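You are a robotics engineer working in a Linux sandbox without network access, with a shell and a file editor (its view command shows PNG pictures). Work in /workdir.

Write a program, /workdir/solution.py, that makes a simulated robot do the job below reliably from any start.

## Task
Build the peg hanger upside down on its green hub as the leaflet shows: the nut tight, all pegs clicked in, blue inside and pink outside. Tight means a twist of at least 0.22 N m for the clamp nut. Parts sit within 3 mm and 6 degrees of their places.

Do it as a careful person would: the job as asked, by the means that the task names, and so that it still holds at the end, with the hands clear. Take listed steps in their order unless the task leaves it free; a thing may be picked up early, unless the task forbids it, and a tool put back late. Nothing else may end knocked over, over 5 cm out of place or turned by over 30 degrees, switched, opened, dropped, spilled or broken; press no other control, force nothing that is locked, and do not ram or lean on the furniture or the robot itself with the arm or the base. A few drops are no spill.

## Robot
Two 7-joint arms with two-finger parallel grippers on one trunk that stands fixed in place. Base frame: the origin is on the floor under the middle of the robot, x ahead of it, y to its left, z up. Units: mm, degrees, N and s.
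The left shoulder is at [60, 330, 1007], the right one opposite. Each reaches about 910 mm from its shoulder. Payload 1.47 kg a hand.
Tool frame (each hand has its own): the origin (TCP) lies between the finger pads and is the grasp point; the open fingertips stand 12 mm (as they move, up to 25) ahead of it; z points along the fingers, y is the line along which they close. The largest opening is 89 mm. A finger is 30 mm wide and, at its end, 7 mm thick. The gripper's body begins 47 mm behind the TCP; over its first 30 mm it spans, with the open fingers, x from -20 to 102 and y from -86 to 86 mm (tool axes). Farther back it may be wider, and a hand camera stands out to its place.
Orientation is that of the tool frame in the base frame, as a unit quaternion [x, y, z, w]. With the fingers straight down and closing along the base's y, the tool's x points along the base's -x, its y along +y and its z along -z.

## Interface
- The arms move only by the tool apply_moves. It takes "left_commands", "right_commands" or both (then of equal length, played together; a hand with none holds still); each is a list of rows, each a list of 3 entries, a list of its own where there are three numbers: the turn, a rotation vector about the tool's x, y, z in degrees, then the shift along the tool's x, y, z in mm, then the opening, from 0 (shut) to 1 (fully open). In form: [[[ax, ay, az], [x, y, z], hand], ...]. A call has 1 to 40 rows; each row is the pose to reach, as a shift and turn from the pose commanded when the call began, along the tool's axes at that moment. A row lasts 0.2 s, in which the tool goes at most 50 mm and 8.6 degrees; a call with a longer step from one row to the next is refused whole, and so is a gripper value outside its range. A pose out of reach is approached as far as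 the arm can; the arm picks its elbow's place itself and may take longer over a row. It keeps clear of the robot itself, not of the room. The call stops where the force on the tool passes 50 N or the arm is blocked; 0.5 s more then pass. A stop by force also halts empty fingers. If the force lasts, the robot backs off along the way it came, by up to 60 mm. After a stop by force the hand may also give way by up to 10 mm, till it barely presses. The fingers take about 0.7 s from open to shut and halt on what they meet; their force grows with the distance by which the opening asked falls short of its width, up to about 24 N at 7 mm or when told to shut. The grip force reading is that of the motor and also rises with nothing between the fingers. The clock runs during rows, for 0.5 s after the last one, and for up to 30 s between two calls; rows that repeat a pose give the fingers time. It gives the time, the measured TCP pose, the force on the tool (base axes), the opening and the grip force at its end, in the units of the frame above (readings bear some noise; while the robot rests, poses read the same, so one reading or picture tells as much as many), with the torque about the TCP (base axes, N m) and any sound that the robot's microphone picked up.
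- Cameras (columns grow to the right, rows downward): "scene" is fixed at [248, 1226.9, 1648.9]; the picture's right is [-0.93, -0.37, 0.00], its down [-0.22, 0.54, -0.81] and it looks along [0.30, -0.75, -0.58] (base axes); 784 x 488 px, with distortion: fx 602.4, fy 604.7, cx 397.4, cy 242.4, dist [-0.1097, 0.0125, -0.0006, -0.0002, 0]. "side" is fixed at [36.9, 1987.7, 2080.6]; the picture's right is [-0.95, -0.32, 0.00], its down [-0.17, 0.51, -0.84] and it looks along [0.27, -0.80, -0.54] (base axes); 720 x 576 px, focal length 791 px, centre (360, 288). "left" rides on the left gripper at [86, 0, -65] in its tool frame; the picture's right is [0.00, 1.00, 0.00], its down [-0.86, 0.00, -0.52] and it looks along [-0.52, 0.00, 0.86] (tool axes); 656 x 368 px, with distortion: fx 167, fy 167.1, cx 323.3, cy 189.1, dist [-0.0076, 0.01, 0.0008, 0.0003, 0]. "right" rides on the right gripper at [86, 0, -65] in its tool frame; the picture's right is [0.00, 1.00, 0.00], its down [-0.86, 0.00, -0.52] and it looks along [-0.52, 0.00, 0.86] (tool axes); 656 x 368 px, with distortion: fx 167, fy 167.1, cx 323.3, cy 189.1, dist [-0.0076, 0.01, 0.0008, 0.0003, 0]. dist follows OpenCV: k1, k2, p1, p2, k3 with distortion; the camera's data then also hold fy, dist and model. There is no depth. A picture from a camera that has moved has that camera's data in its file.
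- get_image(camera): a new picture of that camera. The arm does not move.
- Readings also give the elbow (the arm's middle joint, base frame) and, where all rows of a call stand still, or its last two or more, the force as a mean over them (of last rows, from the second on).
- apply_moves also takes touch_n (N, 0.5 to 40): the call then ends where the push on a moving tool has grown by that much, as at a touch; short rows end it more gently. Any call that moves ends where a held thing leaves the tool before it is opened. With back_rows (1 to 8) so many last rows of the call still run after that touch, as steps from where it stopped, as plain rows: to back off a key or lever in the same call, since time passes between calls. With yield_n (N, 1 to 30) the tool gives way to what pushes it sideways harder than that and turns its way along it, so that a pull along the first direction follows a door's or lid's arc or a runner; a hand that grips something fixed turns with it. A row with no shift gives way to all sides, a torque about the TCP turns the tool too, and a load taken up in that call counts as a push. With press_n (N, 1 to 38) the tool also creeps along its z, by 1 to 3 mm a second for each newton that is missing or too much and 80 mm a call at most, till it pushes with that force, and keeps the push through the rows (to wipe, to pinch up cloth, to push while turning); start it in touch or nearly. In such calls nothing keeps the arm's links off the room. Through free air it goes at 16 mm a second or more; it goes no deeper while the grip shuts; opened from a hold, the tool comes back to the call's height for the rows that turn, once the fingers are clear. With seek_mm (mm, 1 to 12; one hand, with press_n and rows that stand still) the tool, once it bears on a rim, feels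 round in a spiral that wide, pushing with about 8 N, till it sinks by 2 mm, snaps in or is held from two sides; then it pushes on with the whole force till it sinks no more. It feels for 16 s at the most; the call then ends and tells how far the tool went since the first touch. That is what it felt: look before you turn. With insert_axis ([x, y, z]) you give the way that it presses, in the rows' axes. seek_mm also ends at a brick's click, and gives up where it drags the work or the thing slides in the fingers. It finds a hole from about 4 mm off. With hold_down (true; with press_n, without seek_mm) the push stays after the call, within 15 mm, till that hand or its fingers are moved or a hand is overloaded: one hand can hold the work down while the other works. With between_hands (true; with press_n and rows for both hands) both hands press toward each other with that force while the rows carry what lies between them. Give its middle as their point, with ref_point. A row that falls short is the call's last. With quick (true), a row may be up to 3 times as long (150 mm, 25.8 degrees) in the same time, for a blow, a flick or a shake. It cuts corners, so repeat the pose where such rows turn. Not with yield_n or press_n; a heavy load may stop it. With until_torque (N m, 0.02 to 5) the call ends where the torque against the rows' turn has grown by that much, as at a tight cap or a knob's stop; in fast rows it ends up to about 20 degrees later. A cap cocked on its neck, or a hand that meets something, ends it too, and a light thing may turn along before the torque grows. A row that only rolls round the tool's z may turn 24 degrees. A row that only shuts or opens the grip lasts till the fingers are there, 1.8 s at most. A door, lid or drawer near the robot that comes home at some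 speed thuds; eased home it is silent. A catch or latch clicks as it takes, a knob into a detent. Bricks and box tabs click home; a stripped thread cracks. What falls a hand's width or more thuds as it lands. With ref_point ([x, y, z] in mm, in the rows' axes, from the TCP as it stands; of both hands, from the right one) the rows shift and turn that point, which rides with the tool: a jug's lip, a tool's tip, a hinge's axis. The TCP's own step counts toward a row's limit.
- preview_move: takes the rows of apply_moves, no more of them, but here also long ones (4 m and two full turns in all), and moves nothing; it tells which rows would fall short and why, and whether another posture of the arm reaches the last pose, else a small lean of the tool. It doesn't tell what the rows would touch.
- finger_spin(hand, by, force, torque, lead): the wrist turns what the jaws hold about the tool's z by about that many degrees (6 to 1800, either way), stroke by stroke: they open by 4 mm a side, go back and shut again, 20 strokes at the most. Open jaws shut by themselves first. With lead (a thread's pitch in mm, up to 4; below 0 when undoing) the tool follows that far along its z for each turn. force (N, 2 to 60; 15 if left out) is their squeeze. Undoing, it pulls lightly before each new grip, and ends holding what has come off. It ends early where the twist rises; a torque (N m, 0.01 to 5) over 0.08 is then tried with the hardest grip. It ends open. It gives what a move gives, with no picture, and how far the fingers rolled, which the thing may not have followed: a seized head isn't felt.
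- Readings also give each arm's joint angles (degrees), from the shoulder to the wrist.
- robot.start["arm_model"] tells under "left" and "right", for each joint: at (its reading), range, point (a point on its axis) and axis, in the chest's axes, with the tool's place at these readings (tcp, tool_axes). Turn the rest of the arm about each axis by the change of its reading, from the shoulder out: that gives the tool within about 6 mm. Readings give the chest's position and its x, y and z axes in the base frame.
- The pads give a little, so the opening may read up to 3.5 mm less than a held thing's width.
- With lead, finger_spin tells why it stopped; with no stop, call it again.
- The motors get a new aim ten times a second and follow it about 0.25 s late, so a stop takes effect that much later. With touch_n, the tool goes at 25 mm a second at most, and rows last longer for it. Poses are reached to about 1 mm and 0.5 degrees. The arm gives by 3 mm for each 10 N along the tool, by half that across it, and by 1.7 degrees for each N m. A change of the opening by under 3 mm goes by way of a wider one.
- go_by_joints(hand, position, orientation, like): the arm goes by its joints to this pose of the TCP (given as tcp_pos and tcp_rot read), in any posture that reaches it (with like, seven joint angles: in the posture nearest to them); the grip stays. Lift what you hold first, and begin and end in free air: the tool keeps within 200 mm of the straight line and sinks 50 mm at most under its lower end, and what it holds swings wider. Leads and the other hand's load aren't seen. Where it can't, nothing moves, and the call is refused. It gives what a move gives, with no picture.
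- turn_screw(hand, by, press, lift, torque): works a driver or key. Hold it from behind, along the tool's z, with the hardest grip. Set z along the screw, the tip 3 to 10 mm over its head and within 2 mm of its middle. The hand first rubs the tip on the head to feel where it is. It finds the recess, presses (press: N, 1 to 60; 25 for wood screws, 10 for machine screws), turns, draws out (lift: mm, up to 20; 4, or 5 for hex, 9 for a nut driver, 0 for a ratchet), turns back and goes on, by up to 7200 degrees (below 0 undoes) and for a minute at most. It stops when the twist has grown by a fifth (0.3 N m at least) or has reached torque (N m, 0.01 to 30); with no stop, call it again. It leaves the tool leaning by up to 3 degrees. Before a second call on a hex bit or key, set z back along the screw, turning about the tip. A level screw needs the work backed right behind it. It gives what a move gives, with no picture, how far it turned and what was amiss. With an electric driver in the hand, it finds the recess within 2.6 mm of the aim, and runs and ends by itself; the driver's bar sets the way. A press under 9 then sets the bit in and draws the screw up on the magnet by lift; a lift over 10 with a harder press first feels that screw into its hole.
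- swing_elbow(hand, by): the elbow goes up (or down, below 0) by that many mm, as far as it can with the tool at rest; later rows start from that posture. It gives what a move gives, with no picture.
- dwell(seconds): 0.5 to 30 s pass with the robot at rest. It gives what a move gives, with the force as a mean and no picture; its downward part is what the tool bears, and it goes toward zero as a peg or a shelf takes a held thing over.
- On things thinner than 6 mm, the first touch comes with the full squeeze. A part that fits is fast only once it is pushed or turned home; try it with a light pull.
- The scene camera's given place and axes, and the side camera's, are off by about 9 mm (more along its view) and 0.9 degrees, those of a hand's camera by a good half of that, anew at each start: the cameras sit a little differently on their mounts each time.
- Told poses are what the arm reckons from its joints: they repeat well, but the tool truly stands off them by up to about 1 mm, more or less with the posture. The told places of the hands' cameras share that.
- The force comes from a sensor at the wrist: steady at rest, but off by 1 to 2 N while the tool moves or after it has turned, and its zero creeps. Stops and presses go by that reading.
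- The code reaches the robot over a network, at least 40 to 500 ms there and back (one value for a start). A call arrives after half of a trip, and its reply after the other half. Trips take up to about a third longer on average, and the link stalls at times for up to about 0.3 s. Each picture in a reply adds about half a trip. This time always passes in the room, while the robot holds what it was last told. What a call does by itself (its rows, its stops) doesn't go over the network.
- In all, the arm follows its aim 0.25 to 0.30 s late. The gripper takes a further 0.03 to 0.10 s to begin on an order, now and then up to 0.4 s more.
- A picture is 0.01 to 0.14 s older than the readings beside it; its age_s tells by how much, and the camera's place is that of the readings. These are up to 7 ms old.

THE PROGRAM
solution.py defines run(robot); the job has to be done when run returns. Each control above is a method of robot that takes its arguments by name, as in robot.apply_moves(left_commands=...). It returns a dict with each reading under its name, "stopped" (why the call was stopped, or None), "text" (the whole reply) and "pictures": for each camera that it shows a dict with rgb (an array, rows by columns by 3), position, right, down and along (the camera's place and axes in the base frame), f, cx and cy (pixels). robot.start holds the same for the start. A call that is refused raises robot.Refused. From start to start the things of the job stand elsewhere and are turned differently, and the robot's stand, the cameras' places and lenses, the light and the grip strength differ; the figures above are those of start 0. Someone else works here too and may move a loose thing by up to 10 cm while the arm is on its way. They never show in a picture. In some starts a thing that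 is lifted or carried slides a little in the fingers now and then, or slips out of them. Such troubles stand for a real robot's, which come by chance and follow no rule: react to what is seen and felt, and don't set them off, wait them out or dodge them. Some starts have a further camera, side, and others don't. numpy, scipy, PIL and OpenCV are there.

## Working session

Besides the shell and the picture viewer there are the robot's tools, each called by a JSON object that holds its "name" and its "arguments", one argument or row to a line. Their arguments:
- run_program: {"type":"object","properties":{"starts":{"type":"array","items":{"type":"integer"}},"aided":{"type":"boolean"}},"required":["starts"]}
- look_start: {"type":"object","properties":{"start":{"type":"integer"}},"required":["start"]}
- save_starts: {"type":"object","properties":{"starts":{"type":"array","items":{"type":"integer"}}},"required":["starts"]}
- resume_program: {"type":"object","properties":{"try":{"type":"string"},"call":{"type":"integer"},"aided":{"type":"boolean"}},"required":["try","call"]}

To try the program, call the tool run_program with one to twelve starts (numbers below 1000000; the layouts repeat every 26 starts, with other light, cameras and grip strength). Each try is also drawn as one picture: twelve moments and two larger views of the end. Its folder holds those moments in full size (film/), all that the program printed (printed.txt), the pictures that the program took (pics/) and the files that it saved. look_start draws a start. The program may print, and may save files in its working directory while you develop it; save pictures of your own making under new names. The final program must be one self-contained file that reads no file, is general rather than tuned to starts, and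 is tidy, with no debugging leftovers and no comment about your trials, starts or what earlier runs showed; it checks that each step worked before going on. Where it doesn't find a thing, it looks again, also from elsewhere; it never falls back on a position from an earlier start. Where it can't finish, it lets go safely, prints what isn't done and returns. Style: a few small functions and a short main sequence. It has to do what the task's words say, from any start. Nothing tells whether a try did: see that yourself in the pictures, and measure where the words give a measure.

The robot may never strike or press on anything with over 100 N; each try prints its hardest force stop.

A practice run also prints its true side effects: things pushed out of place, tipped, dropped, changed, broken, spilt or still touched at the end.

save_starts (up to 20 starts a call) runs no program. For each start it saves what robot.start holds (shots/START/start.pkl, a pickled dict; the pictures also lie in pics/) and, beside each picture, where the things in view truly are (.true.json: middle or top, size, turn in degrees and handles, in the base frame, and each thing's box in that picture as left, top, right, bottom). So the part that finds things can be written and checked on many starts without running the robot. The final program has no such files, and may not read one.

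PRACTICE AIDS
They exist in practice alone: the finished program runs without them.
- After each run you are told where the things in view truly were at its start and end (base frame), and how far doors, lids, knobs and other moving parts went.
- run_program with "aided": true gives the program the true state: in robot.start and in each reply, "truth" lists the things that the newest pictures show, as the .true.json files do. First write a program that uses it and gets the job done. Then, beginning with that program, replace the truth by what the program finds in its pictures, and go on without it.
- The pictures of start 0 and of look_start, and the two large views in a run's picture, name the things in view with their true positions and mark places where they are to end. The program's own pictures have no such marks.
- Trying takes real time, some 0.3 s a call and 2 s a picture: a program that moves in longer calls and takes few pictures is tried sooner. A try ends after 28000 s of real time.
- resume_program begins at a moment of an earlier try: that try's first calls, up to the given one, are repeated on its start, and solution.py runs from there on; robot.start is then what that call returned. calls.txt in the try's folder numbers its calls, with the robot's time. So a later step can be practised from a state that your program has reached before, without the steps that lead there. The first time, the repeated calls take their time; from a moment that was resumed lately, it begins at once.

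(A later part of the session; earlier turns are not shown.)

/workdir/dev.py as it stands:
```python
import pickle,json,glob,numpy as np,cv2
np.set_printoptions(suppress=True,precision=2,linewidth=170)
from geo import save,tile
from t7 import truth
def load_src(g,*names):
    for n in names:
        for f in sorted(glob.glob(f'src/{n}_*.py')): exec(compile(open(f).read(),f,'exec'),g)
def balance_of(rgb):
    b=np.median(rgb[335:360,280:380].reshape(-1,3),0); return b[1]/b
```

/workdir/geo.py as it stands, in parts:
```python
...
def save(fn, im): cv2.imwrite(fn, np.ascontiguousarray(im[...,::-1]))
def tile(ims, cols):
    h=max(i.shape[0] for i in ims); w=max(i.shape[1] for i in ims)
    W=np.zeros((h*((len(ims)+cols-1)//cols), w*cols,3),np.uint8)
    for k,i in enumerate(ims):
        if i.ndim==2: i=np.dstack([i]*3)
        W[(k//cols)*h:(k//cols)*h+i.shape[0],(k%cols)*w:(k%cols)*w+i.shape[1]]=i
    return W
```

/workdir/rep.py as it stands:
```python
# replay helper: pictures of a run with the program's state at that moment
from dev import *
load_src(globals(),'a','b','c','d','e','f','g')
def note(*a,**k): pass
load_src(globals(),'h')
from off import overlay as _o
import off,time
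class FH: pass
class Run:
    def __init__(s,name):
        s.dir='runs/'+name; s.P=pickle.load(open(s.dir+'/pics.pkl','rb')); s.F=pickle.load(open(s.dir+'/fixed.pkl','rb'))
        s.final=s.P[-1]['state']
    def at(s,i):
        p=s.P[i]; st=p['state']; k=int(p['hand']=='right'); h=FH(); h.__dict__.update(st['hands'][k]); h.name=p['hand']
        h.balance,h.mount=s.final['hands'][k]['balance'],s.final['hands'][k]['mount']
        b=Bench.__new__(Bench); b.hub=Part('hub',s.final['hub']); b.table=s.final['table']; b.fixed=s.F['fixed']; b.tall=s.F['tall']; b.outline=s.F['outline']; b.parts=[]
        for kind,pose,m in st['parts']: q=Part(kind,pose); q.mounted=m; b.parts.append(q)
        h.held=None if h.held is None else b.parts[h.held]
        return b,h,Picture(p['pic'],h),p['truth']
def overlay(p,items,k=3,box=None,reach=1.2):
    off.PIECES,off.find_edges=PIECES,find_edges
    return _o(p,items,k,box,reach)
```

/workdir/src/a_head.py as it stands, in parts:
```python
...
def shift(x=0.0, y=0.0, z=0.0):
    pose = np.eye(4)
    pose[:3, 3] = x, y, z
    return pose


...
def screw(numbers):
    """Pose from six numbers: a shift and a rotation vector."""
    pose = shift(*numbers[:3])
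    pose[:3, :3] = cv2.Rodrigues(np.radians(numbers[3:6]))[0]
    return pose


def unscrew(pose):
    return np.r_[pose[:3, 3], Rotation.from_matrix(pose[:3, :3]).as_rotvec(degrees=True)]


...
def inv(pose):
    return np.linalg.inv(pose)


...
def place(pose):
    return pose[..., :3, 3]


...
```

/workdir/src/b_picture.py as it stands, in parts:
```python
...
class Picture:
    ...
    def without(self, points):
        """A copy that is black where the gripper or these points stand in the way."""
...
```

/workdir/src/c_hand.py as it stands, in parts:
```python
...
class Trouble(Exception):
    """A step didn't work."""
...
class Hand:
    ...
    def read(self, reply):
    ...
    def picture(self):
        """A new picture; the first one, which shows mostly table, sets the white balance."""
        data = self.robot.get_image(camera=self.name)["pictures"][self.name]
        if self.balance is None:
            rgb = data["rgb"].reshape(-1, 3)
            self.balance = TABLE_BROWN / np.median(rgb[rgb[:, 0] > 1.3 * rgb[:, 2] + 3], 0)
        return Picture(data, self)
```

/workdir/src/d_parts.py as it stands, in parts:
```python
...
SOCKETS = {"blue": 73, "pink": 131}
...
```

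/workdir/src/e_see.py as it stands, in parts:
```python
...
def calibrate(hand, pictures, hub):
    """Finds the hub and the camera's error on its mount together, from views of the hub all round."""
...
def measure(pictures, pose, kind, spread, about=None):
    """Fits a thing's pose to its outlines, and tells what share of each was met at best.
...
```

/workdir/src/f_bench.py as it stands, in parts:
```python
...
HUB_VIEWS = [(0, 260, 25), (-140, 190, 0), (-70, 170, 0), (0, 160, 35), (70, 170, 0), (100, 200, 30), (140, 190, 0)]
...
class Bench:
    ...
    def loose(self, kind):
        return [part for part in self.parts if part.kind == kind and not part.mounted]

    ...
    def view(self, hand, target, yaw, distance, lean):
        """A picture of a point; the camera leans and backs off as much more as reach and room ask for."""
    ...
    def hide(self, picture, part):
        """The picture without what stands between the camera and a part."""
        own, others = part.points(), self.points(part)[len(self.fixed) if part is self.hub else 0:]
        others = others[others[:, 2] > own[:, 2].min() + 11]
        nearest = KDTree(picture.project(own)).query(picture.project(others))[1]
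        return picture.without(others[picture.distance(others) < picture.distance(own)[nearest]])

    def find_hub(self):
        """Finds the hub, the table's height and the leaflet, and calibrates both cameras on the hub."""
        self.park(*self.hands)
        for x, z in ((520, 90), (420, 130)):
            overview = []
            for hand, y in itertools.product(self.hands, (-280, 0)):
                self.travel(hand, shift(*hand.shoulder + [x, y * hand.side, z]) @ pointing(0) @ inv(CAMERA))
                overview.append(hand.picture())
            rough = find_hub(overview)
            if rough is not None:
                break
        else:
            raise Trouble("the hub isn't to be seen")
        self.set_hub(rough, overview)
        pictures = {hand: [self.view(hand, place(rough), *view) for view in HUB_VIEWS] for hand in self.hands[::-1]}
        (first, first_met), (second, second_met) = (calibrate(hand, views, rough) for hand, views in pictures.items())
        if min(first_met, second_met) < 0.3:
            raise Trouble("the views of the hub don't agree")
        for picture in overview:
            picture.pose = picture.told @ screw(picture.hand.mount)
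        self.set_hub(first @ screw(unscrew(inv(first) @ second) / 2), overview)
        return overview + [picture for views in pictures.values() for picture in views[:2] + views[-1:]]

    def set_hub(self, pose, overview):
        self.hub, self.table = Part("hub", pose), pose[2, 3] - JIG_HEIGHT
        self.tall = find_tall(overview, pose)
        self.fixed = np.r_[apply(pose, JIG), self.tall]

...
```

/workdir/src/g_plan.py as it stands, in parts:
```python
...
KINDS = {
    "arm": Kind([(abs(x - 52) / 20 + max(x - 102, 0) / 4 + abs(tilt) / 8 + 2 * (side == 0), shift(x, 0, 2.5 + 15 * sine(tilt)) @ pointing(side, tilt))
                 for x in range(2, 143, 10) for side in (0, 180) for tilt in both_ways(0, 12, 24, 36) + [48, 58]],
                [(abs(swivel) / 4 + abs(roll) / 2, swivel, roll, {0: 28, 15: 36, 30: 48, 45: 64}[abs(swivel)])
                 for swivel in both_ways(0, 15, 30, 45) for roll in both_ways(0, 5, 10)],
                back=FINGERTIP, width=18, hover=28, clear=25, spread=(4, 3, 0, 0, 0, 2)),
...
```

```bash
cd /workdir; grep -c JOINTS runs/020_*/trace.txt | tr '\n' ' '; grep -h JOINTS runs/020_*/trace.txt | cut -c1-170 | head -8; grep -h REFUSED runs/020_*/trace.txt | cut -c1-250 | head; echo; grep -n -B12 'TROUBLE a hanger arm isn' runs/020_start10/trace.txt | grep '#' | cut -c1-200; echo; grep -n -B6 -A1 'slipped' runs/020_start6/trace.txt | cut -c1-220; grep 'last look nut' runs/020_*/trace.txt | cut -c1-200
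```

```text
runs/020_start10/trace.txt:37 runs/020_start13/trace.txt:18 runs/020_start14/trace.txt:31 runs/020_start15/trace.txt:29 runs/020_start17/trace.txt:24 runs/020_start18/trace.txt:22 runs/020_start19/trace.txt:37 runs/020_start21/trace.txt:45 runs/020_start4/trace.txt:19 runs/020_start5/trace.txt:45 runs/020_start6/trace.txt:27 runs/020_start8/trace.txt:35 19 30.9 go_by r   [554.8, -208.6, 953.0] F [-0.4, 0.5, 0.8] w 88.9 ['JOINTS [-2.0, 0.0, 3.0, -0.0, 4.0, 0.0, -3.0]'] cpu 1.0
47 69.3 go_by r   [490.9, -440.9, 1059.5] F [-0.1, 0.2, 0.4] w 88.9 ['JOINTS [4.0, -0.0, -4.0, 0.0, 0.0, -0.0, -0.0]'] 
75 112.2 go_by l   [495.8, 131.2, 910.9] F [-0.9, -0.4, -0.2] w 88.9 ['JOINTS [-3.0, -0.0, 2.0, -0.0, -6.0, -0.0, 5.0]'] 
103 151.0 go_by r   [516.4, -453.0, 868.2] F [0.0, 0.4, 0.2] w 88.9 ['JOINTS [4.0, 0.0, -4.0, -0.0, 1.0, 1.0, -1.0]'] 
106 169.4 go_by r   [442.2, -488.5, 974.0] F [0.4, 0.2, 0.0] w 88.9 ['JOINTS [5.0, 0.0, -5.0, -0.0, 0.0, 0.0, 0.0]'] cpu 14.5
328 696.5 go_by r   [504.5, -266.3, 939.2] F [-0.3, 0.2, -0.1] w 26.5 ['JOINTS [6.0, 0.0, -6.0, -0.0, -0.0, 0.0, 0.0]'] 
351 732.2 go_by r   [557.2, -68.1, 924.5] F [0.1, -0.3, -0.2] w 26.1 ['JOINTS [-6.0, -0.0, 6.0, 0.0, -2.0, -0.0, 2.0]'] 
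365 753.0 go_by r   [476.9, -112.9, 927.2] F [0.1, 0.1, 0.1] w 26.5 ['JOINTS [-5.0, -0.0, 5.0, 0.0, 0.0, -0.0, -0.0]'] 

452-   # sits arm 4 [-2.47, 1.55, 3.51, 0.0, 0.0, -0.32] [0.57, 0.0, 0.0, 1.0] ERR [-2.1 -2.9  3.7] yaw 0.1 tilt 0
453-   # sits arm 4 [0.14, 1.01, 2.81, 0.0, 0.0, -0.36] [0.59, 0.0, 0.0, 1.0] ERR [ 0.9 -1.8  3. ] yaw 0.2 tilt 0
454-   # sits arm 4 [-0.68, -0.29, 2.42, 0.0, 0.0, -0.19] [0.56, 0.0, 0.0, 1.0] ERR [-0.6  0.2  2.6] yaw -0.1 tilt 0
455:   # TROUBLE a hanger arm isn't in its place
755-   # sits arm 4 [-0.0, 0.9, 2.58, 0.0, 0.0, -0.12] [0.41, 0.0, 0.0, 0.0] ERR [-0.3 -1.2  2.8] yaw 0.1 tilt 0
756-   # sits arm 4 [0.0, -0.22, 2.19, 0.0, 0.0, -0.02] [0.39, 0.0, 0.0, 0.0] ERR [ 0.2 -0.6  2.4] yaw 0.3 tilt 0
757-   # sits arm 4 [-0.08, 0.69, 1.12, 0.0, 0.0, -0.4] [0.38, 0.0, 0.0, 0.0] ERR [ 0.2 -0.3  1.3] yaw 0.2 tilt 0
758-   # sits arm 4 [-0.02, 0.19, 2.26, 0.0, 0.0, -0.36] [0.4, 0.0, 0.0, 0.0] ERR [-0.7 -0.6  2.5] yaw -0.4 tilt 0
759-   # sits pink 4 [0.23, 0.15, 0.0, 0.0, 0.0, 0.0] [0.69] ERR [-0.7  0.  -0.5] yaw 0.2 tilt 0
760:   # TROUBLE a hanger arm isn't in its place

115-112 170.2 apply l 4r  [656.9, 52.4, 778.1] F [0.3, 0.2, -0.1] w 27.6  
116-113 pic left 26 
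117-   # last look arm [-0.5, 0.08, 0.0, 0.0, 0.0, 0.17] [0.84, 0.5, 1.0, 1.0] ERR [-0.5  0.6  1.1] yaw -0.7 tilt 0
118-114 172.5 apply l 8r {'touch_n': 5} [657.6, 53.1, 750.6] F [0.1, -0.1, 0.2] w 27.6  
119-115 173.5 apply l 1r  [657.5, 53.1, 750.5] F [-0.1, -0.2, 0.1] w 18.0  
120-116 175.4 apply l 11r  [666.4, 71.2, 777.7] F [-0.8, -0.3, -1.2] w 0.0 ['stopped in row 7 (left hand): the held thing left the tool'] 
121:   # TROUBLE a part slipped out of the fingers
122-117 176.5 apply l 1r  [666.8, 70.4, 809.5] F [0.1, 0.1, 0.2] w 0.0  
--
214-196 301.7 apply l 5r  [623.1, 167.9, 775.8] F [-0.1, 0.0, 0.5] w 28.0  
215-197 pic left 41 
216-   # last look arm [0.13, 0.72, 0.0, 0.0, 0.0, -0.03] [0.99, 1.0, 0.94, 1.0] ERR [-0.4  0.1  1.1] yaw -0.1 tilt 0
217-198 304.2 apply l 9r {'touch_n': 5} [622.4, 168.2, 748.4] F [-0.1, 0.3, 0.0] w 28.0  
218-199 305.2 apply l 1r  [622.4, 168.2, 748.5] F [0.1, 0.1, 0.1] w 18.0  
219-200 307.7 apply l 10r  [622.0, 167.7, 811.6] F [-0.2, 0.2, 0.7] w 0.0 ['stopped in row 10 (left hand): the held thing left the tool'] 
220:   # TROUBLE a part slipped out of the fingers
221-201 308.7 apply l 1r  [621.4, 167.8, 840.7] F [0.0, -0.1, -0.1] w 0.0  
runs/020_start10/trace.txt:   # last look nut [0.69, 0.2, 0.0, 0.0, 0.0, 0.0] [0.79, 0.56] ERR [ 0.8 -0.6  0.7] yaw 32.0 tilt 0
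runs/020_start13/trace.txt:   # last look nut [-0.12, 0.76, 0.0, 0.0, 0.0, 0.0] [0.75, 0.81] ERR [-0.2  0.8  1.3] yaw 118.0 tilt 0
runs/020_start13/trace.txt:   # last look nut [-0.34, -0.36, 0.0, 0.0, 0.0, -0.0] [0.78, 0.44] ERR [ 0.3 -1.   1.3] yaw 115.0 tilt 0
runs/020_start14/trace.txt:   # last look nut [0.1, 0.87, 0.0, 0.0, 0.0, 0.0] [0.68, 0.88] ERR [-0.9  0.4  0.5] yaw 86.0 tilt 0
runs/020_start14/trace.txt:   # last look nut [-0.54, -0.59, 0.0, 0.0, 0.0, 0.0] [0.8, 0.75] ERR [-0.4 -0.   0.5] yaw 86.0 tilt 0
runs/020_start15/trace.txt:   # last look nut [0.37, -0.3, 0.0, 0.0, 0.0, 0.0] [0.29, 0.56] ERR [ 1.1 -0.5  0.5] yaw -155.0 tilt 0
runs/020_start17/trace.txt:   # last look nut [-0.6, -0.3, 0.0, 0.0, 0.0, 0.0] [0.73, 0.88] ERR [ 0.2 -0.1  0.2] yaw -92.0 tilt 0
runs/020_start17/trace.txt:   # last look nut [0.01, -1.07, 0.0, 0.0, 0.0, 0.0] [0.83, 0.31] ERR [-0.1 -0.3  0.2] yaw -108.0 tilt 0
runs/020_start18/trace.txt:   # last look nut [0.75, -0.67, 0.0, 0.0, 0.0, 0.0] [0.52, 0.94] ERR [ 0.8 -0.7  0.5] yaw 88.0 tilt 0
runs/020_start19/trace.txt:   # last look nut [-0.68, -0.72, 0.0, 0.0, 0.0, 0.0] [0.76, 0.75] ERR [-0.9  0.2  0.4] yaw 15.0 tilt 0
runs/020_start19/trace.txt:   # last look nut [0.19, -0.64, 0.0, 0.0, 0.0, 0.0] [0.88, 0.31] ERR [ 0.8 -0.9  0.4] yaw 1.0 tilt 0
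runs/020_start21/trace.txt:   # last look nut [-1.89, 0.04, 0.0, 0.0, 0.0, 0.0] [0.79, 0.56] ERR [-1.   0.5  0.5] yaw 82.0 tilt 0
runs/020_start4/trace.txt:   # last look nut [-0.53, -0.39, 0.0, 0.0, 0.0, 0.0] [0.8, 0.88] ERR [-0.3 -1.   0.4] yaw 16.0 tilt 0
runs/020_start5/trace.txt:   # last look nut [-1.08, -0.15, 0.0, 0.0, 0.0, 0.0] [0.78, 0.5] ERR [-0.4 -0.2  0.3] yaw -87.0 tilt 0
runs/020_start6/trace.txt:   # last look nut [-3.85, 0.31, 0.0, 0.0, 0.0, 0.0] [0.79, 0.06] ERR [-0.5  1.   1.1] yaw 88.0 tilt 0
runs/020_start6/trace.txt:   # last look nut [-3.65, 0.07, 0.0, 0.0, 0.0, 0.0] [0.78, 0.0] ERR [-0.4  0.8  1.1] yaw 88.0 tilt 0
runs/020_start6/trace.txt:   # last look nut [-3.71, 0.44, 0.0, 0.0, 0.0, 0.0] [0.79, 0.0] ERR [-0.3  1.2  1.1] yaw 88.0 tilt 0
runs/020_start6/trace.txt:   # last look nut [-3.5, 0.26, 0.0, 0.0, 0.0, 0.0] [0.82, 0.12] ERR [-0.4  1.1  1.1] yaw 88.0 tilt 0
runs/020_start6/trace.txt:   # last look nut [-3.38, 0.37, 0.0, 0.0, 0.0, 0.0] [0.81, 0.0] ERR [-0.3  0.9  1.1] yaw 88.0 tilt 0
runs/020_start6/trace.txt:   # last look nut [-3.54, 0.49, 0.0, 0.0, 0.0, 0.0] [0.82, 0.06] ERR [-0.2  0.9  1.1] yaw 88.0 tilt 0
runs/020_start6/trace.txt:   # last look nut [-3.69, 0.39, 0.0, 0.0, 0.0, 0.0] [0.81, 0.06] ERR [-0.4  1.   1.1] yaw 88.0 tilt 0
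runs/020_start6/trace.txt:   # last look nut [-3.69, 0.14, 0.0, 0.0, 0.0, 0.0] [0.81, 0.06] ERR [-0.3  0.9  1.1] yaw 88.0 tilt 0
runs/020_start8/trace.txt:   # last look nut [-1.37, -1.18, 0.0, 0.0, 0.0, 0.0] [0.79, 0.69] ERR [-0.6 -0.8  0.2] yaw 44.0 tilt 0
```

```bash
cd /workdir && grep -h -B8 -A1 'left the tool' runs/01[0-8]_*/trace.txt | cut -c1-200 | tail -40; grep -l 'left the tool' runs/*/trace.txt; grep -h JOINTS runs/020_*/trace.txt | python -c "
import sys,re
L=[(max(abs(float(x)) for x in re.search(r'JOINTS \[(.*?)\]',l).group(1).split(',')),l.strip()[:140]) for l in sys.stdin]
L.sort(reverse=True); print(*[l for _,l in L[:10]],sep='\n')"
```

```text
141 307.4 go_by l   [525.5, 408.1, 856.7] F [0.7, 0.0, 0.1] w 28.1  
142 309.1 apply l 5r  [526.0, 408.1, 775.5] F [0.5, -0.1, 0.2] w 28.1  
143 pic left 39 
   # last look arm [-0.13, -0.02, 0.0, 0.0, 0.0, -0.04] [0.81, 1.0, 1.0, 0.94] ERR [-0.9 -0.1  0.6] yaw 0.5 tilt 0
144 311.8 apply l 8r {'touch_n': 5} [526.0, 407.9, 747.2] F [-0.3, -0.1, 0.1] w 28.1  
145 313.0 apply l 1r  [525.8, 407.9, 747.0] F [-0.2, 0.3, 0.1] w 17.9  
146 315.7 apply l 10r  [525.6, 407.7, 827.4] F [0.2, -0.1, -0.8] w 17.9  
147 317.0 apply l 2r  [524.8, 407.6, 872.0] F [-0.2, -0.1, -0.5] w 17.9  
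148 320.0 go_by l   [601.2, 323.6, 882.6] F [-0.3, -1.7, -0.7] w 0.0 ['heard: thud', 'stopped (left hand): the held thing left the tool'] 
   # TROUBLE a part slipped out of the fingers
--
314 727.4 apply l 1r  [671.4, 194.8, 937.0] F [-0.1, 0.2, 0.3] w 26.2  cpu 2.3
315 729.2 go_by l   [576.3, -242.6, 936.2] F [0.9, -0.6, -0.5] w 26.2  
316 730.9 apply l 5r  [579.0, -246.2, 841.2] F [0.4, 0.3, 0.3] w 26.2  
317 pic left 74 
   # last look pink [-0.58, 0.59, 0.0, 0.0, 0.0, 0.0] [0.83] ERR [-1.6 -0.1  0.6] yaw 7.2 tilt 0
318 735.0 apply l 15r {'touch_n': 5} [578.8, -244.8, 781.1] F [0.4, -0.1, -0.1] w 26.2  
319 736.2 apply l 1r  [578.9, -244.9, 781.3] F [0.3, -0.3, 0.2] w 12.5  
320 738.9 apply l 10r  [577.7, -244.8, 861.0] F [0.2, 0.3, -0.1] w 12.2  
321 741.7 go_by l   [801.8, 102.0, 908.7] F [-0.1, -0.3, 0.0] w 0.0 ['stopped (left hand): the held thing left the tool'] 
   # TROUBLE a part slipped out of the fingers
322 742.8 apply l 3r  [801.7, 102.1, 908.0] F [0.1, 0.1, -0.6] w 0.0 ['stopped in row 1 (left hand): the held thing left the tool'] 
323 746.0 go_by l   [539.0, 260.2, 983.4] F [0.2, -0.1, 0.1] w 0.0  
--
   # PLAN arm left at [778.6 133.7 720.2] grip [112.    0.    2.5] tilt 0 side 180 slant [-9.7 -2.4 -0. ] exit [-62.8 101.7   0. ] goal [670.7  16.8 793.7 144. ]
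100 192.7 apply l 1r  [577.6, 127.0, 874.9] F [-0.4, 0.2, 0.1] w 88.7  cpu 15.7
101 195.7 go_by l   [668.6, 111.2, 874.2] F [-0.3, 0.4, -0.2] w 88.7  
102 197.5 apply l 6r  [668.7, 111.2, 778.1] F [-0.3, 0.8, 0.0] w 27.5  
103 pic left 38 
   # last look arm [0.11, -0.2, 0.0, 0.0, 0.0, 0.02] [0.32, 0.75, 0.0, 1.0] ERR [0.8 0.2 0.2] yaw -0.3 tilt 0
104 200.2 apply l 9r {'touch_n': 5} [668.5, 111.0, 749.2] F [-0.3, 0.0, 0.3] w 27.5  
105 201.2 apply l 1r  [668.5, 111.0, 749.2] F [0.0, -0.2, 0.0] w 18.8  
106 204.0 apply l 21r  [631.5, 175.1, 763.5] F [0.1, -0.5, -0.3] w 0.0 ['stopped in row 11 (left hand): the held thing left the tool'] 
   # TROUBLE a part slipped out of the fingers
runs/015_start0/trace.txt
runs/016_start0/trace.txt
runs/016_start11/trace.txt
runs/020_start6/trace.txt
487 934.8 go_by r   [491.1, -27.5, 984.7] F [-0.2, 0.0, 0.1] w 26.5 ['JOINTS [-28.0, 0.0, 28.0, -0.0, 0.0, -0.0, 0.0]']
369 760.2 go_by r   [490.9, -26.9, 985.4] F [-0.4, 0.0, 0.1] w 26.5 ['JOINTS [-28.0, 0.0, 28.0, -0.0, 0.0, -0.0, 0.0]']
368 758.4 go_by r   [475.1, -108.5, 927.5] F [-0.4, -0.1, 0.4] w 26.5 ['JOINTS [-23.0, 0.0, 23.0, -0.0, 0.0, -0.0, -0.0]']
486 932.8 go_by r   [475.5, -109.0, 927.3] F [-0.1, 0.3, 0.0] w 26.1 ['JOINTS [-22.0, 0.0, 22.0, -0.0, 0.0, -0.0, -0.0]']
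372 728.5 go_by r   [438.7, 54.3, 984.7] F [1.0, 1.5, 0.4] w 26.4 ['JOINTS [-21.0, 0.0, 22.0, -0.0, -0.0, 1.0, 0.0]']
531 1017.0 go_by r   [519.9, -33.5, 1036.0] F [-0.3, 0.2, 0.5] w 26.5 ['JOINTS [-21.0, -0.0, 21.0, -0.0, 0.0, -1.0, 0.0]']
651 1200.0 go_by r   [520.2, -33.3, 1035.7] F [-0.3, -0.3, 0.8] w 26.5 ['JOINTS [-20.0, -0.0, 20.0, 0.0, 0.0, -1.0, 0.0]']
562 1095.3 go_by r   [511.6, -122.3, 970.0] F [-0.5, -0.6, 0.5] w 26.0 ['JOINTS [-19.0, -0.0, 18.0, 0.0, 0.0, -1.0, -0.0]']
682 1286.3 go_by r   [512.0, -122.3, 970.2] F [-0.5, -0.2, -0.1] w 26.0 ['JOINTS [-18.0, -0.0, 18.0, -0.0, 1.0, -1.0, -0.0]']
67 89.4 go_by l   [400.1, 22.4, 923.6] F [0.0, 0.2, 0.3] w 88.7 ['JOINTS [-18.0, -0.0, 18.0, 0.0, -0.0, 0.0, 0.0]']
```

```bash
cd /workdir && export OMP_NUM_THREADS=1 && cat t27.py; cat off.py | head -40; grep -n -B1 'last look nut' runs/020_start6/trace.txt | head -3 | cut -c1-100;  grep -n  '# survey' -A1 runs/020_start6/trace.txt | head -8 | cut -c1-260
```

```text
from rep import *
import sys
r=Run(sys.argv[1]); idx=eval(sys.argv[2])
ims=[]
for i in idx:
    p=r.at(i)[2]; im=np.clip(p.rgb,0,255).astype(np.uint8).copy(); cv2.putText(im,str(i),(5,20),0,.6,(255,255,0),2); ims.append(im)
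save('tmp/a.png',tile(ims,int(sys.argv[3]) if len(sys.argv)>3 else 3))
from dev import *
load_src(globals(),'a','b','c','d','e')
import time
def layout(s):
    th,h=truth(s); hub=flat(h[0]+.5,h[1],793.5); P=[]
    for t in th:
        c=t['centre']
        if t['name']=='hanger arm': P.append(Part('arm',flat(c[0],c[1],720,t['yaw'])@shift(-66.5)))
        if t['name']=='clamp nut': P.append(Part('nut',flat(c[0],c[1],720)))
        if t['name']=='swivel peg': P.append(Part('peg',flat(c[0],c[1],727)))
    return hub,P
class FH:
    def __init__(s,rgb):
        rgb=rgb.reshape(-1,3); s.balance=TABLE_BROWN/np.median(rgb[rgb[:,0]>1.3*rgb[:,2]+3],0); s.mount=np.zeros(6)
def logs(s):
    out={}
    for n in('left','right'):
        L=pickle.load(open(f'runs/005_start{s}/{n}_log.pkl','rb')); h=FH(L[0]['pic']['rgb'])
        out[n]=(h,{t:[Picture(l['pic'],h) for l in L if l['tag']==t] for t in('survey','cal','rack','arms')})
    return out
def overlay(p,items,k=3,box=None,reach=1.2):
    im=cv2.resize(np.clip(p.rgb*1.2,0,255).astype(np.uint8),None,fx=k,fy=k,interpolation=cv2.INTER_CUBIC); U=[]
    for pose,kind in items:
        for pc in PIECES[kind]:
            pts,px,out,good=find_edges(p,pose,pc,reach); uv=p.project(apply(pose,pts)); U.append(uv)
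            for a,b,o,g in zip(uv,px,out,good):
                c=(255,0,0) if not g else (255,255,0) if abs((a-b)@o)<.8 else (255,0,255)
                cv2.circle(im,tuple(np.round(((a+.5)*k-.5)*16).astype(int).tolist()),14,c,-1,cv2.LINE_AA,4)
    if box:
        c=(np.concatenate(U).mean(0)*k).astype(int); im=np.pad(im,((box,box),(box,box),(0,0))); c=np.clip(c,0,[im.shape[1]-2*box,im.shape[0]-2*box]); im=im[c[1]:c[1]+2*box,c[0]:c[0]+2*box]
    return im
352-309 pic left 62 
353:   # last look nut [-3.85, 0.31, 0.0, 0.0, 0.0, 0.0] [0.79, 0.06] ERR [-0.5  1.   1.1] yaw 88.0 
--
108:   # survey [493.48, 0.11, 794.6, 0.0, 0.0, -0.71] [array([-2.2, -1.3,  1.2, -0.1,  0.1, -0. ]), array([-6.1, -0.3, 11. , -0.2,  0.4,  0.3])] 
109-     arm [490, 490, -81]; arm [462, 248, -94]; arm [301, 340, -84]; arm [583, 134, 40]; arm [579, 15, 26]; nut [418, -157, 0]; blue [382, -344, 0]; blue [478, -347, 0]; blue [384, -284, 0]; blue [526, -348, 8]; blue [480, -287, -3]; pink [575, -349, -1]; p
--
156:   # survey 
157-     arm [491, 490, -81]; arm [462, 248, -96]; arm [301, 340, -84]; arm [583, 134, 40]; arm [579, 16, 25]; nut [423, -157, 0]; blue [382, -344, 0]; blue [526, -348, 1]; blue [478, -347, 0]; blue [480, -287, 0]; blue [383, -284, 142]; pink [575, -290, 77]; 
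--
255:   # survey 
256-     arm [491, 490, -81]; arm [301, 340, -84]; arm [581, 137, 32]; nut [423, -157, 0]; blue [382, -344, 1]; blue [526, -348, 6]; blue [479, -347, 0]; blue [480, -287, 1]; blue [384, -284, -1]; pink [575, -349, 2]; pink [575, -289, -15]; pink [528, -287, -2
```

```bash
cd /workdir && export OMP_NUM_THREADS=1 && cat > t38.py <<'E'
from rep import *
import sys
np.set_printoptions(suppress=True,precision=1,linewidth=200)
for name in sys.argv[1:]:
    r=Run(name); A=[r.at(i) for i in range(18)]
    for a in A: a[1].mount=np.zeros(6); a[2].pose=a[2].told
    rough=find_hub([a[2] for a in A[:4]]); out=f'{name} rough {unscrew(rough)[[0,1,2,5]]}'
    for ids in (range(4,11),range(11,18)):
        h=A[ids[0]][1]; hub,met=calibrate(h,[A[i][2] for i in ids],rough); out+=f' | {h.name} {unscrew(hub)[[0,1,2,5]]} {h.mount} {met:.2f}'
    print(out)
    if len(sys.argv)==2: save('tmp/a.png',tile([overlay(A[i][2],[(hub if i>10 else calibrate(A[4][1],[A[i][2] for i in range(4,11)],rough)[0],'hub')],k=1) for i in range(4,11)],3))
E
python t38.py 020_start{4,5,8,10,13,14,15,17,18,19,21}; python t38.py 020_start6
```

```text
020_start4 rough [638.  -4. 780.   0.] | right [643.8  -0.1 793.4  -0. ] [  1.8  -0.5 -10.    0.3   0.2   0. ] 0.45 | left [643.3  -0.5 794.4  -0.2] [ -2.5  -3.5 -11.8   0.3   0.1  -0. ] 0.58
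020_start5 rough [538.  96. 780.   1.] | right [543.1  99.7 793.4   0.1] [-4.1 -0.3 -9.1  0.4  0.   0.3] 0.47 | left [542.5  99.8 794.3  -0.2] [ -3.3  -4.8 -11.   -0.4   0.3   0.6] 0.54
020_start8 rough [546.  56. 790.   0.] | right [543.4  51.1 793.1   0. ] [ 3.3  3.1 -1.   0.1  0.6 -0.1] 0.44 | left [543.7  50.3 794.2   0.5] [ 3.5  0.5 -4.8 -0.1  0.8 -0.4] 0.52
020_start10 rough [598. -52. 800.   0.] | right [592.9 -50.  794.5   0. ] [-0.8  4.2 -0.9 -0.3  0.3 -0.4] 0.55 | left [594.  -49.6 793.9   0.1] [-2.2  0.  -1.7 -0.4 -0.3  0.1] 0.57
020_start13 rough [646. 144. 790.  -1.] | right [642.5 150.9 795.4   0.2] [-3.2 -2.1 -9.8 -0.3  0.2  0. ] 0.51 | left [643.5 149.9 794.3  -0.5] [-2.5  6.1  5.7  0.2  0.2  0.3] 0.58
020_start14 rough [646. -52. 790.   0.] | right [642.3 -50.2 793.8  -0.1] [ 0.4  2.   4.4 -0.3 -0.1  0.2] 0.57 | left [642.3 -49.4 794.2   0. ] [-1.6  2.4 -5.1 -0.6 -0.3 -0.2] 0.60
020_start15 rough [638. -48. 790.   0.] | right [643.2 -49.5 793.9   0.2] [-1.4 -4.8 -1.8  0.1  0.  -0.2] 0.58 | left [642.3 -49.3 794.1   0.1] [ 0.6 -1.6 -9.7 -0.2  0.2 -0.1] 0.64
020_start17 rough [594.   4. 800.   1.] | right [592.7   0.1 793.3   0.2] [ 0.4 -1.   3.1 -0.3  1.1  0.2] 0.51 | left [593.3   0.4 794.1   0.2] [1.3 2.9 8.3 0.2 0.5 0.1] 0.58
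020_start18 rough [598. 148. 790.   1.] | right [593.3 150.8 794.    0.1] [-3.8 -1.1 -0.8 -0.2  0.3 -0.7] 0.51 | left [593.2 150.2 793.9  -0. ] [-3.   3.6  1.5 -0.6  0.1 -0.1] 0.56
020_start19 rough [542.   0. 800.  -1.] | right [542.8   0.8 793.6   0.3] [ 1.3 -0.9  6.1  0.5  0.   0.2] 0.57 | left [543.4  -0.3 794.2   0. ] [-0.3 -1.5  9.2 -1.   0.4 -0. ] 0.58
020_start21 rough [434.  44. 790.   0.] | right [442.9  50.6 794.4  -0.1] [ 0.2 -0.5 -1.4 -0.3 -0.2  0.5] 0.50 | left [442.2  50.9 793.5   0.2] [-3.8 -6.   0.5 -0.  -0.2 -0.2] 0.54
020_start6 rough [494.   0. 800.  -1.] | right [494.   -0.8 794.3  -1.2] [-6.1 -0.3 11.  -0.2  0.4  0.3] 0.57 | left [493.    1.  794.9  -0.2] [-2.2 -1.3  1.2 -0.1  0.1 -0. ] 0.61
```

View /workdir/tmp/a.png

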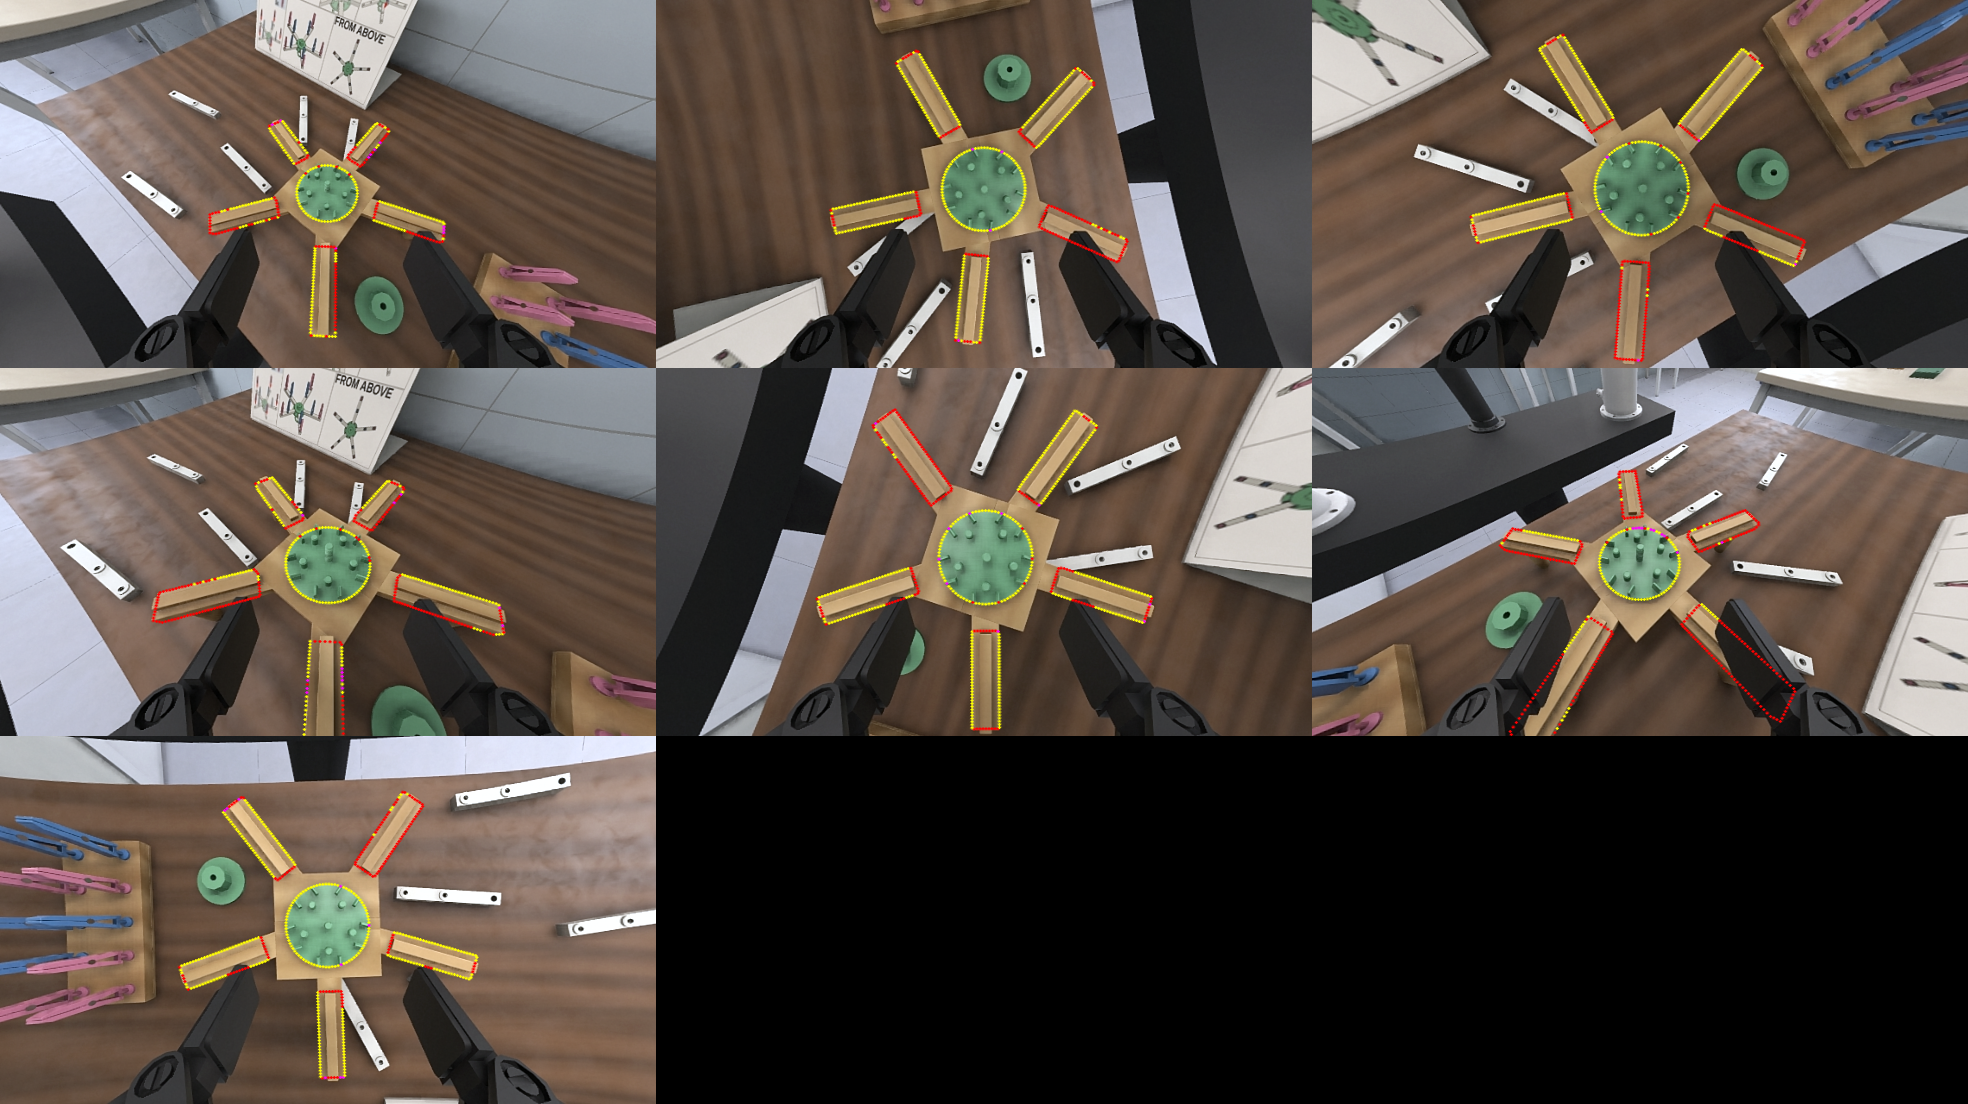

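```bash
cd /workdir && export OMP_NUM_THREADS=1 && cat > t39.py <<'E'
from rep import *
import sys
np.set_printoptions(suppress=True,precision=1,linewidth=200)
for name in sys.argv[1:]:
    r=Run(name); A=[r.at(i) for i in range(26)]
    for a in A: a[1].mount=np.zeros(6); a[2].pose=a[2].told
    rough=find_hub([a[2] for a in A[:4]]); out=f'{name:12s}'
    for extra in (0,1):
      hubs=[]
      for ids,ov in ((range(4,11),[2,3]),(range(11,18),[0,1])):
        h=A[ids[0]][1]; P=[A[i][2] for i in list(ids)+ov*extra]
        if extra: P=[p.without(np.zeros((0,3))) for p in P]
        hub,met=calibrate(h,P,rough); hubs.append(hub); out+=f' {unscrew(hub)[[0,1,2,5]]-[round(hub[0,3]-42.5,-1)+42.5,round(hub[1,3],-1),793.5,0]}'.replace('  ',' ')+f'{met:.2f}'
        for a in A:
            if a[1].name==h.name: a[2].pose=a[2].told@screw(h.mount)
      # peg error
      T=[t for t in A[25][3] if t['name']=='swivel peg']; P=[a[2].without(np.zeros((0,3))) for a in A[18:26] if a[1].name=='right']; E=[]
      for t in T:
        c=t['centre']; s,m=max((measure(P,shift(c[0],c[1],hubs[0][2,3]-66.5),k,(3,3,0,0,0,0)) for k in SOCKETS),key=lambda x:x[1][0]); E.append(np.linalg.norm(place(s)[:2]-c[:2]))
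      out+=f' peg {np.mean(E):.1f}/{np.max(E):.1f} |'
    print(out,flush=True)
E
(python t39.py 020_start{4,5,8,10,13,14,6} > tmp/o1.txt 2>&1 &); python t39.py 020_start{15,17,18,19,21} 016_start{0,1} > tmp/o2.txt 2>&1; sleep 5; cat tmp/o1.txt tmp/o2.txt
```

```text
020_start4   [ 1.3 -0.1 -0.1 -0. ]0.45 [ 0.8 -0.5 0.9 -0.2]0.58 peg 0.4/0.6 | [ 1.3 -0. -0.2 -0. ]0.44 [ 0.8 -0.5 0.9 0.1]0.59 peg 0.4/0.6 |
020_start5   [ 0.6 -0.3 -0.1 0.1]0.47 [-0. -0.2 0.8 -0.2]0.54 peg 0.4/0.6 | [ 0.6 -0.3 -0.1 0. ]0.39 [-0. -0.2 0.6 0. ]0.53 peg 0.3/0.5 |
020_start8   [ 0.9 1.1 -0.4 0. ]0.44 [1.2 0.3 0.7 0.5]0.52 peg 1.2/1.7 | [ 0.9 1.1 -0.4 -0.1]0.37 [1.2 0.3 0.8 0.2]0.50 peg 1.3/1.6 |
020_start10  [ 0.4 -0.  1.  0. ]0.55 [1.5 0.4 0.4 0.1]0.57 peg 0.5/1.1 | [ 0.4 -0.  1.1 -0. ]0.50 [1.5 0.4 0.4 0.1]0.56 peg 0.6/1.1 |
020_start13  [-0.  0.9 1.9 0.2]0.51 [ 1. -0.1 0.8 -0.5]0.58 peg 1.1/1.6 | [ 0.  0.9 1.8 -0. ]0.46 [ 0.9 -0.1 1.  0. ]0.57 peg 1.1/1.7 |
020_start14  [-0.2 -0.2 0.3 -0.1]0.57 [-0.2 0.6 0.7 0. ]0.60 peg 0.8/1.2 | [-0.2 -0.2 0.2 -0. ]0.53 [-0.2 0.6 0.7 0. ]0.59 peg 0.7/1.2 |
020_start6   [ 1.5 -0.8 0.8 -1.2]0.57 [ 0.5 1.  1.4 -0.2]0.61 peg 2.2/3.9 | [ 1.5 -0.8 1.  0.1]0.49 [0.5 1. 1.3 0. ]0.57 peg 1.3/1.9 |
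020_start15  [0.7 0.5 0.4 0.2]0.58 [-0.2 0.7 0.6 0.1]0.64 peg 0.9/1.3 | [0.7 0.5 0.2 0. ]0.55 [-0.2 0.6 0.6 0. ]0.63 peg 0.7/0.9 |
020_start17  [ 0.2 0.1 -0.2 0.2]0.51 [0.8 0.4 0.6 0.2]0.58 peg 0.5/0.9 | [ 0.2 0.1 -0.2 0.1]0.46 [0.8 0.4 0.6 0. ]0.56 peg 0.6/0.9 |
020_start18  [0.8 0.8 0.5 0.1]0.51 [ 0.7 0.2 0.4 -0. ]0.56 peg 1.0/1.3 | [0.9 0.8 0.4 0.1]0.44 [0.7 0.2 0.5 0.1]0.55 peg 0.9/1.2 |
020_start19  [0.3 0.8 0.1 0.3]0.57 [ 0.9 -0.3 0.7 0. ]0.58 peg 0.9/1.5 | [ 0.3 0.8 -0.1 0.1]0.50 [ 0.9 -0.3 0.7 0. ]0.56 peg 0.8/1.2 |
020_start21  [ 0.4 0.6 0.9 -0.1]0.50 [-0.3 0.9 0.  0.2]0.54 peg 0.8/1.5 | [0.3 0.7 1.1 0.2]0.41 [-0.3 0.8 0. -0.1]0.49 peg 0.9/1.7 |
016_start0   [ 0.1 -0.2 0.1 0.1]0.51 [-0.4 -0.  0.5 0. ]0.51 peg 0.6/1.1 | [ 0.1 -0.2 0.  0. ]0.47 [-0.4 -0.  0.3 -0.1]0.49 peg 0.6/1.1 |
016_start1   [ 0.2 -0.2 -0.2 0.1]0.54 [0.7 0.7 0.6 0.3]0.57 peg 0.8/1.3 | [ 0.2 -0.2 -0.2 -0. ]0.49 [ 0.7 0.7 0.6 -0. ]0.58 peg 0.9/1.5 |
```

```bash
cd /workdir && export OMP_NUM_THREADS=1 && python - <<'E'
s=open('src/f_bench.py').read()
old=s[s.index('        pictures = {hand: [self.view(hand, place(rough)'):s.index('    def set_hub')]
new='''        pictures = {hand: [picture for picture in overview if picture.hand is hand] +
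                    [self.view(hand, place(rough), *view) for view in HUB_VIEWS] for hand in self.hands[::-1]}
        (first, first_met), (second, second_met) = (calibrate(hand, views, rough) for hand, views in pictures.items())
        if min(first_met, second_met) < 0.2:
            raise Trouble("the views of the hub don't agree")
        self.set_hub(first @ screw(unscrew(inv(first) @ second) / 2), overview)
        return [picture for views in pictures.values() for picture in views[:4] + views[-1:]]

'''
open('src/f_bench.py','w').write(s.replace(old,new))
E
cat > t40.py <<'E'
from rep import *
import re
ims=[]
for name in ['020_start6','020_start13','020_start15','020_start17','020_start19','020_start4']:
    L=open(f'runs/{name}/trace.txt').read().split('\n'); r=Run(name)
    ids=[int(L[i-1].split()[3]) for i,l in enumerate(L) if 'last look nut' in l][-1:]
    for i in ids:
        b,h,p,t=r.at(i); part=b.loose('nut')[0]; q=b.hide(p,part); s,m=measure([q],part.pose,'nut',KINDS['nut'].spread); print(name,m)
        ims.append(overlay(q,[(s,'nut')],k=4,box=260))
save('tmp/a.png',tile(ims,3))
E
python t40.py
```

```text
020_start6 [0.81 0.06]
020_start13 [0.78 0.44]
020_start15 [0.29 0.56]
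020_start17 [0.83 0.31]
020_start19 [0.88 0.31]
020_start4 [0.8  0.88]
```

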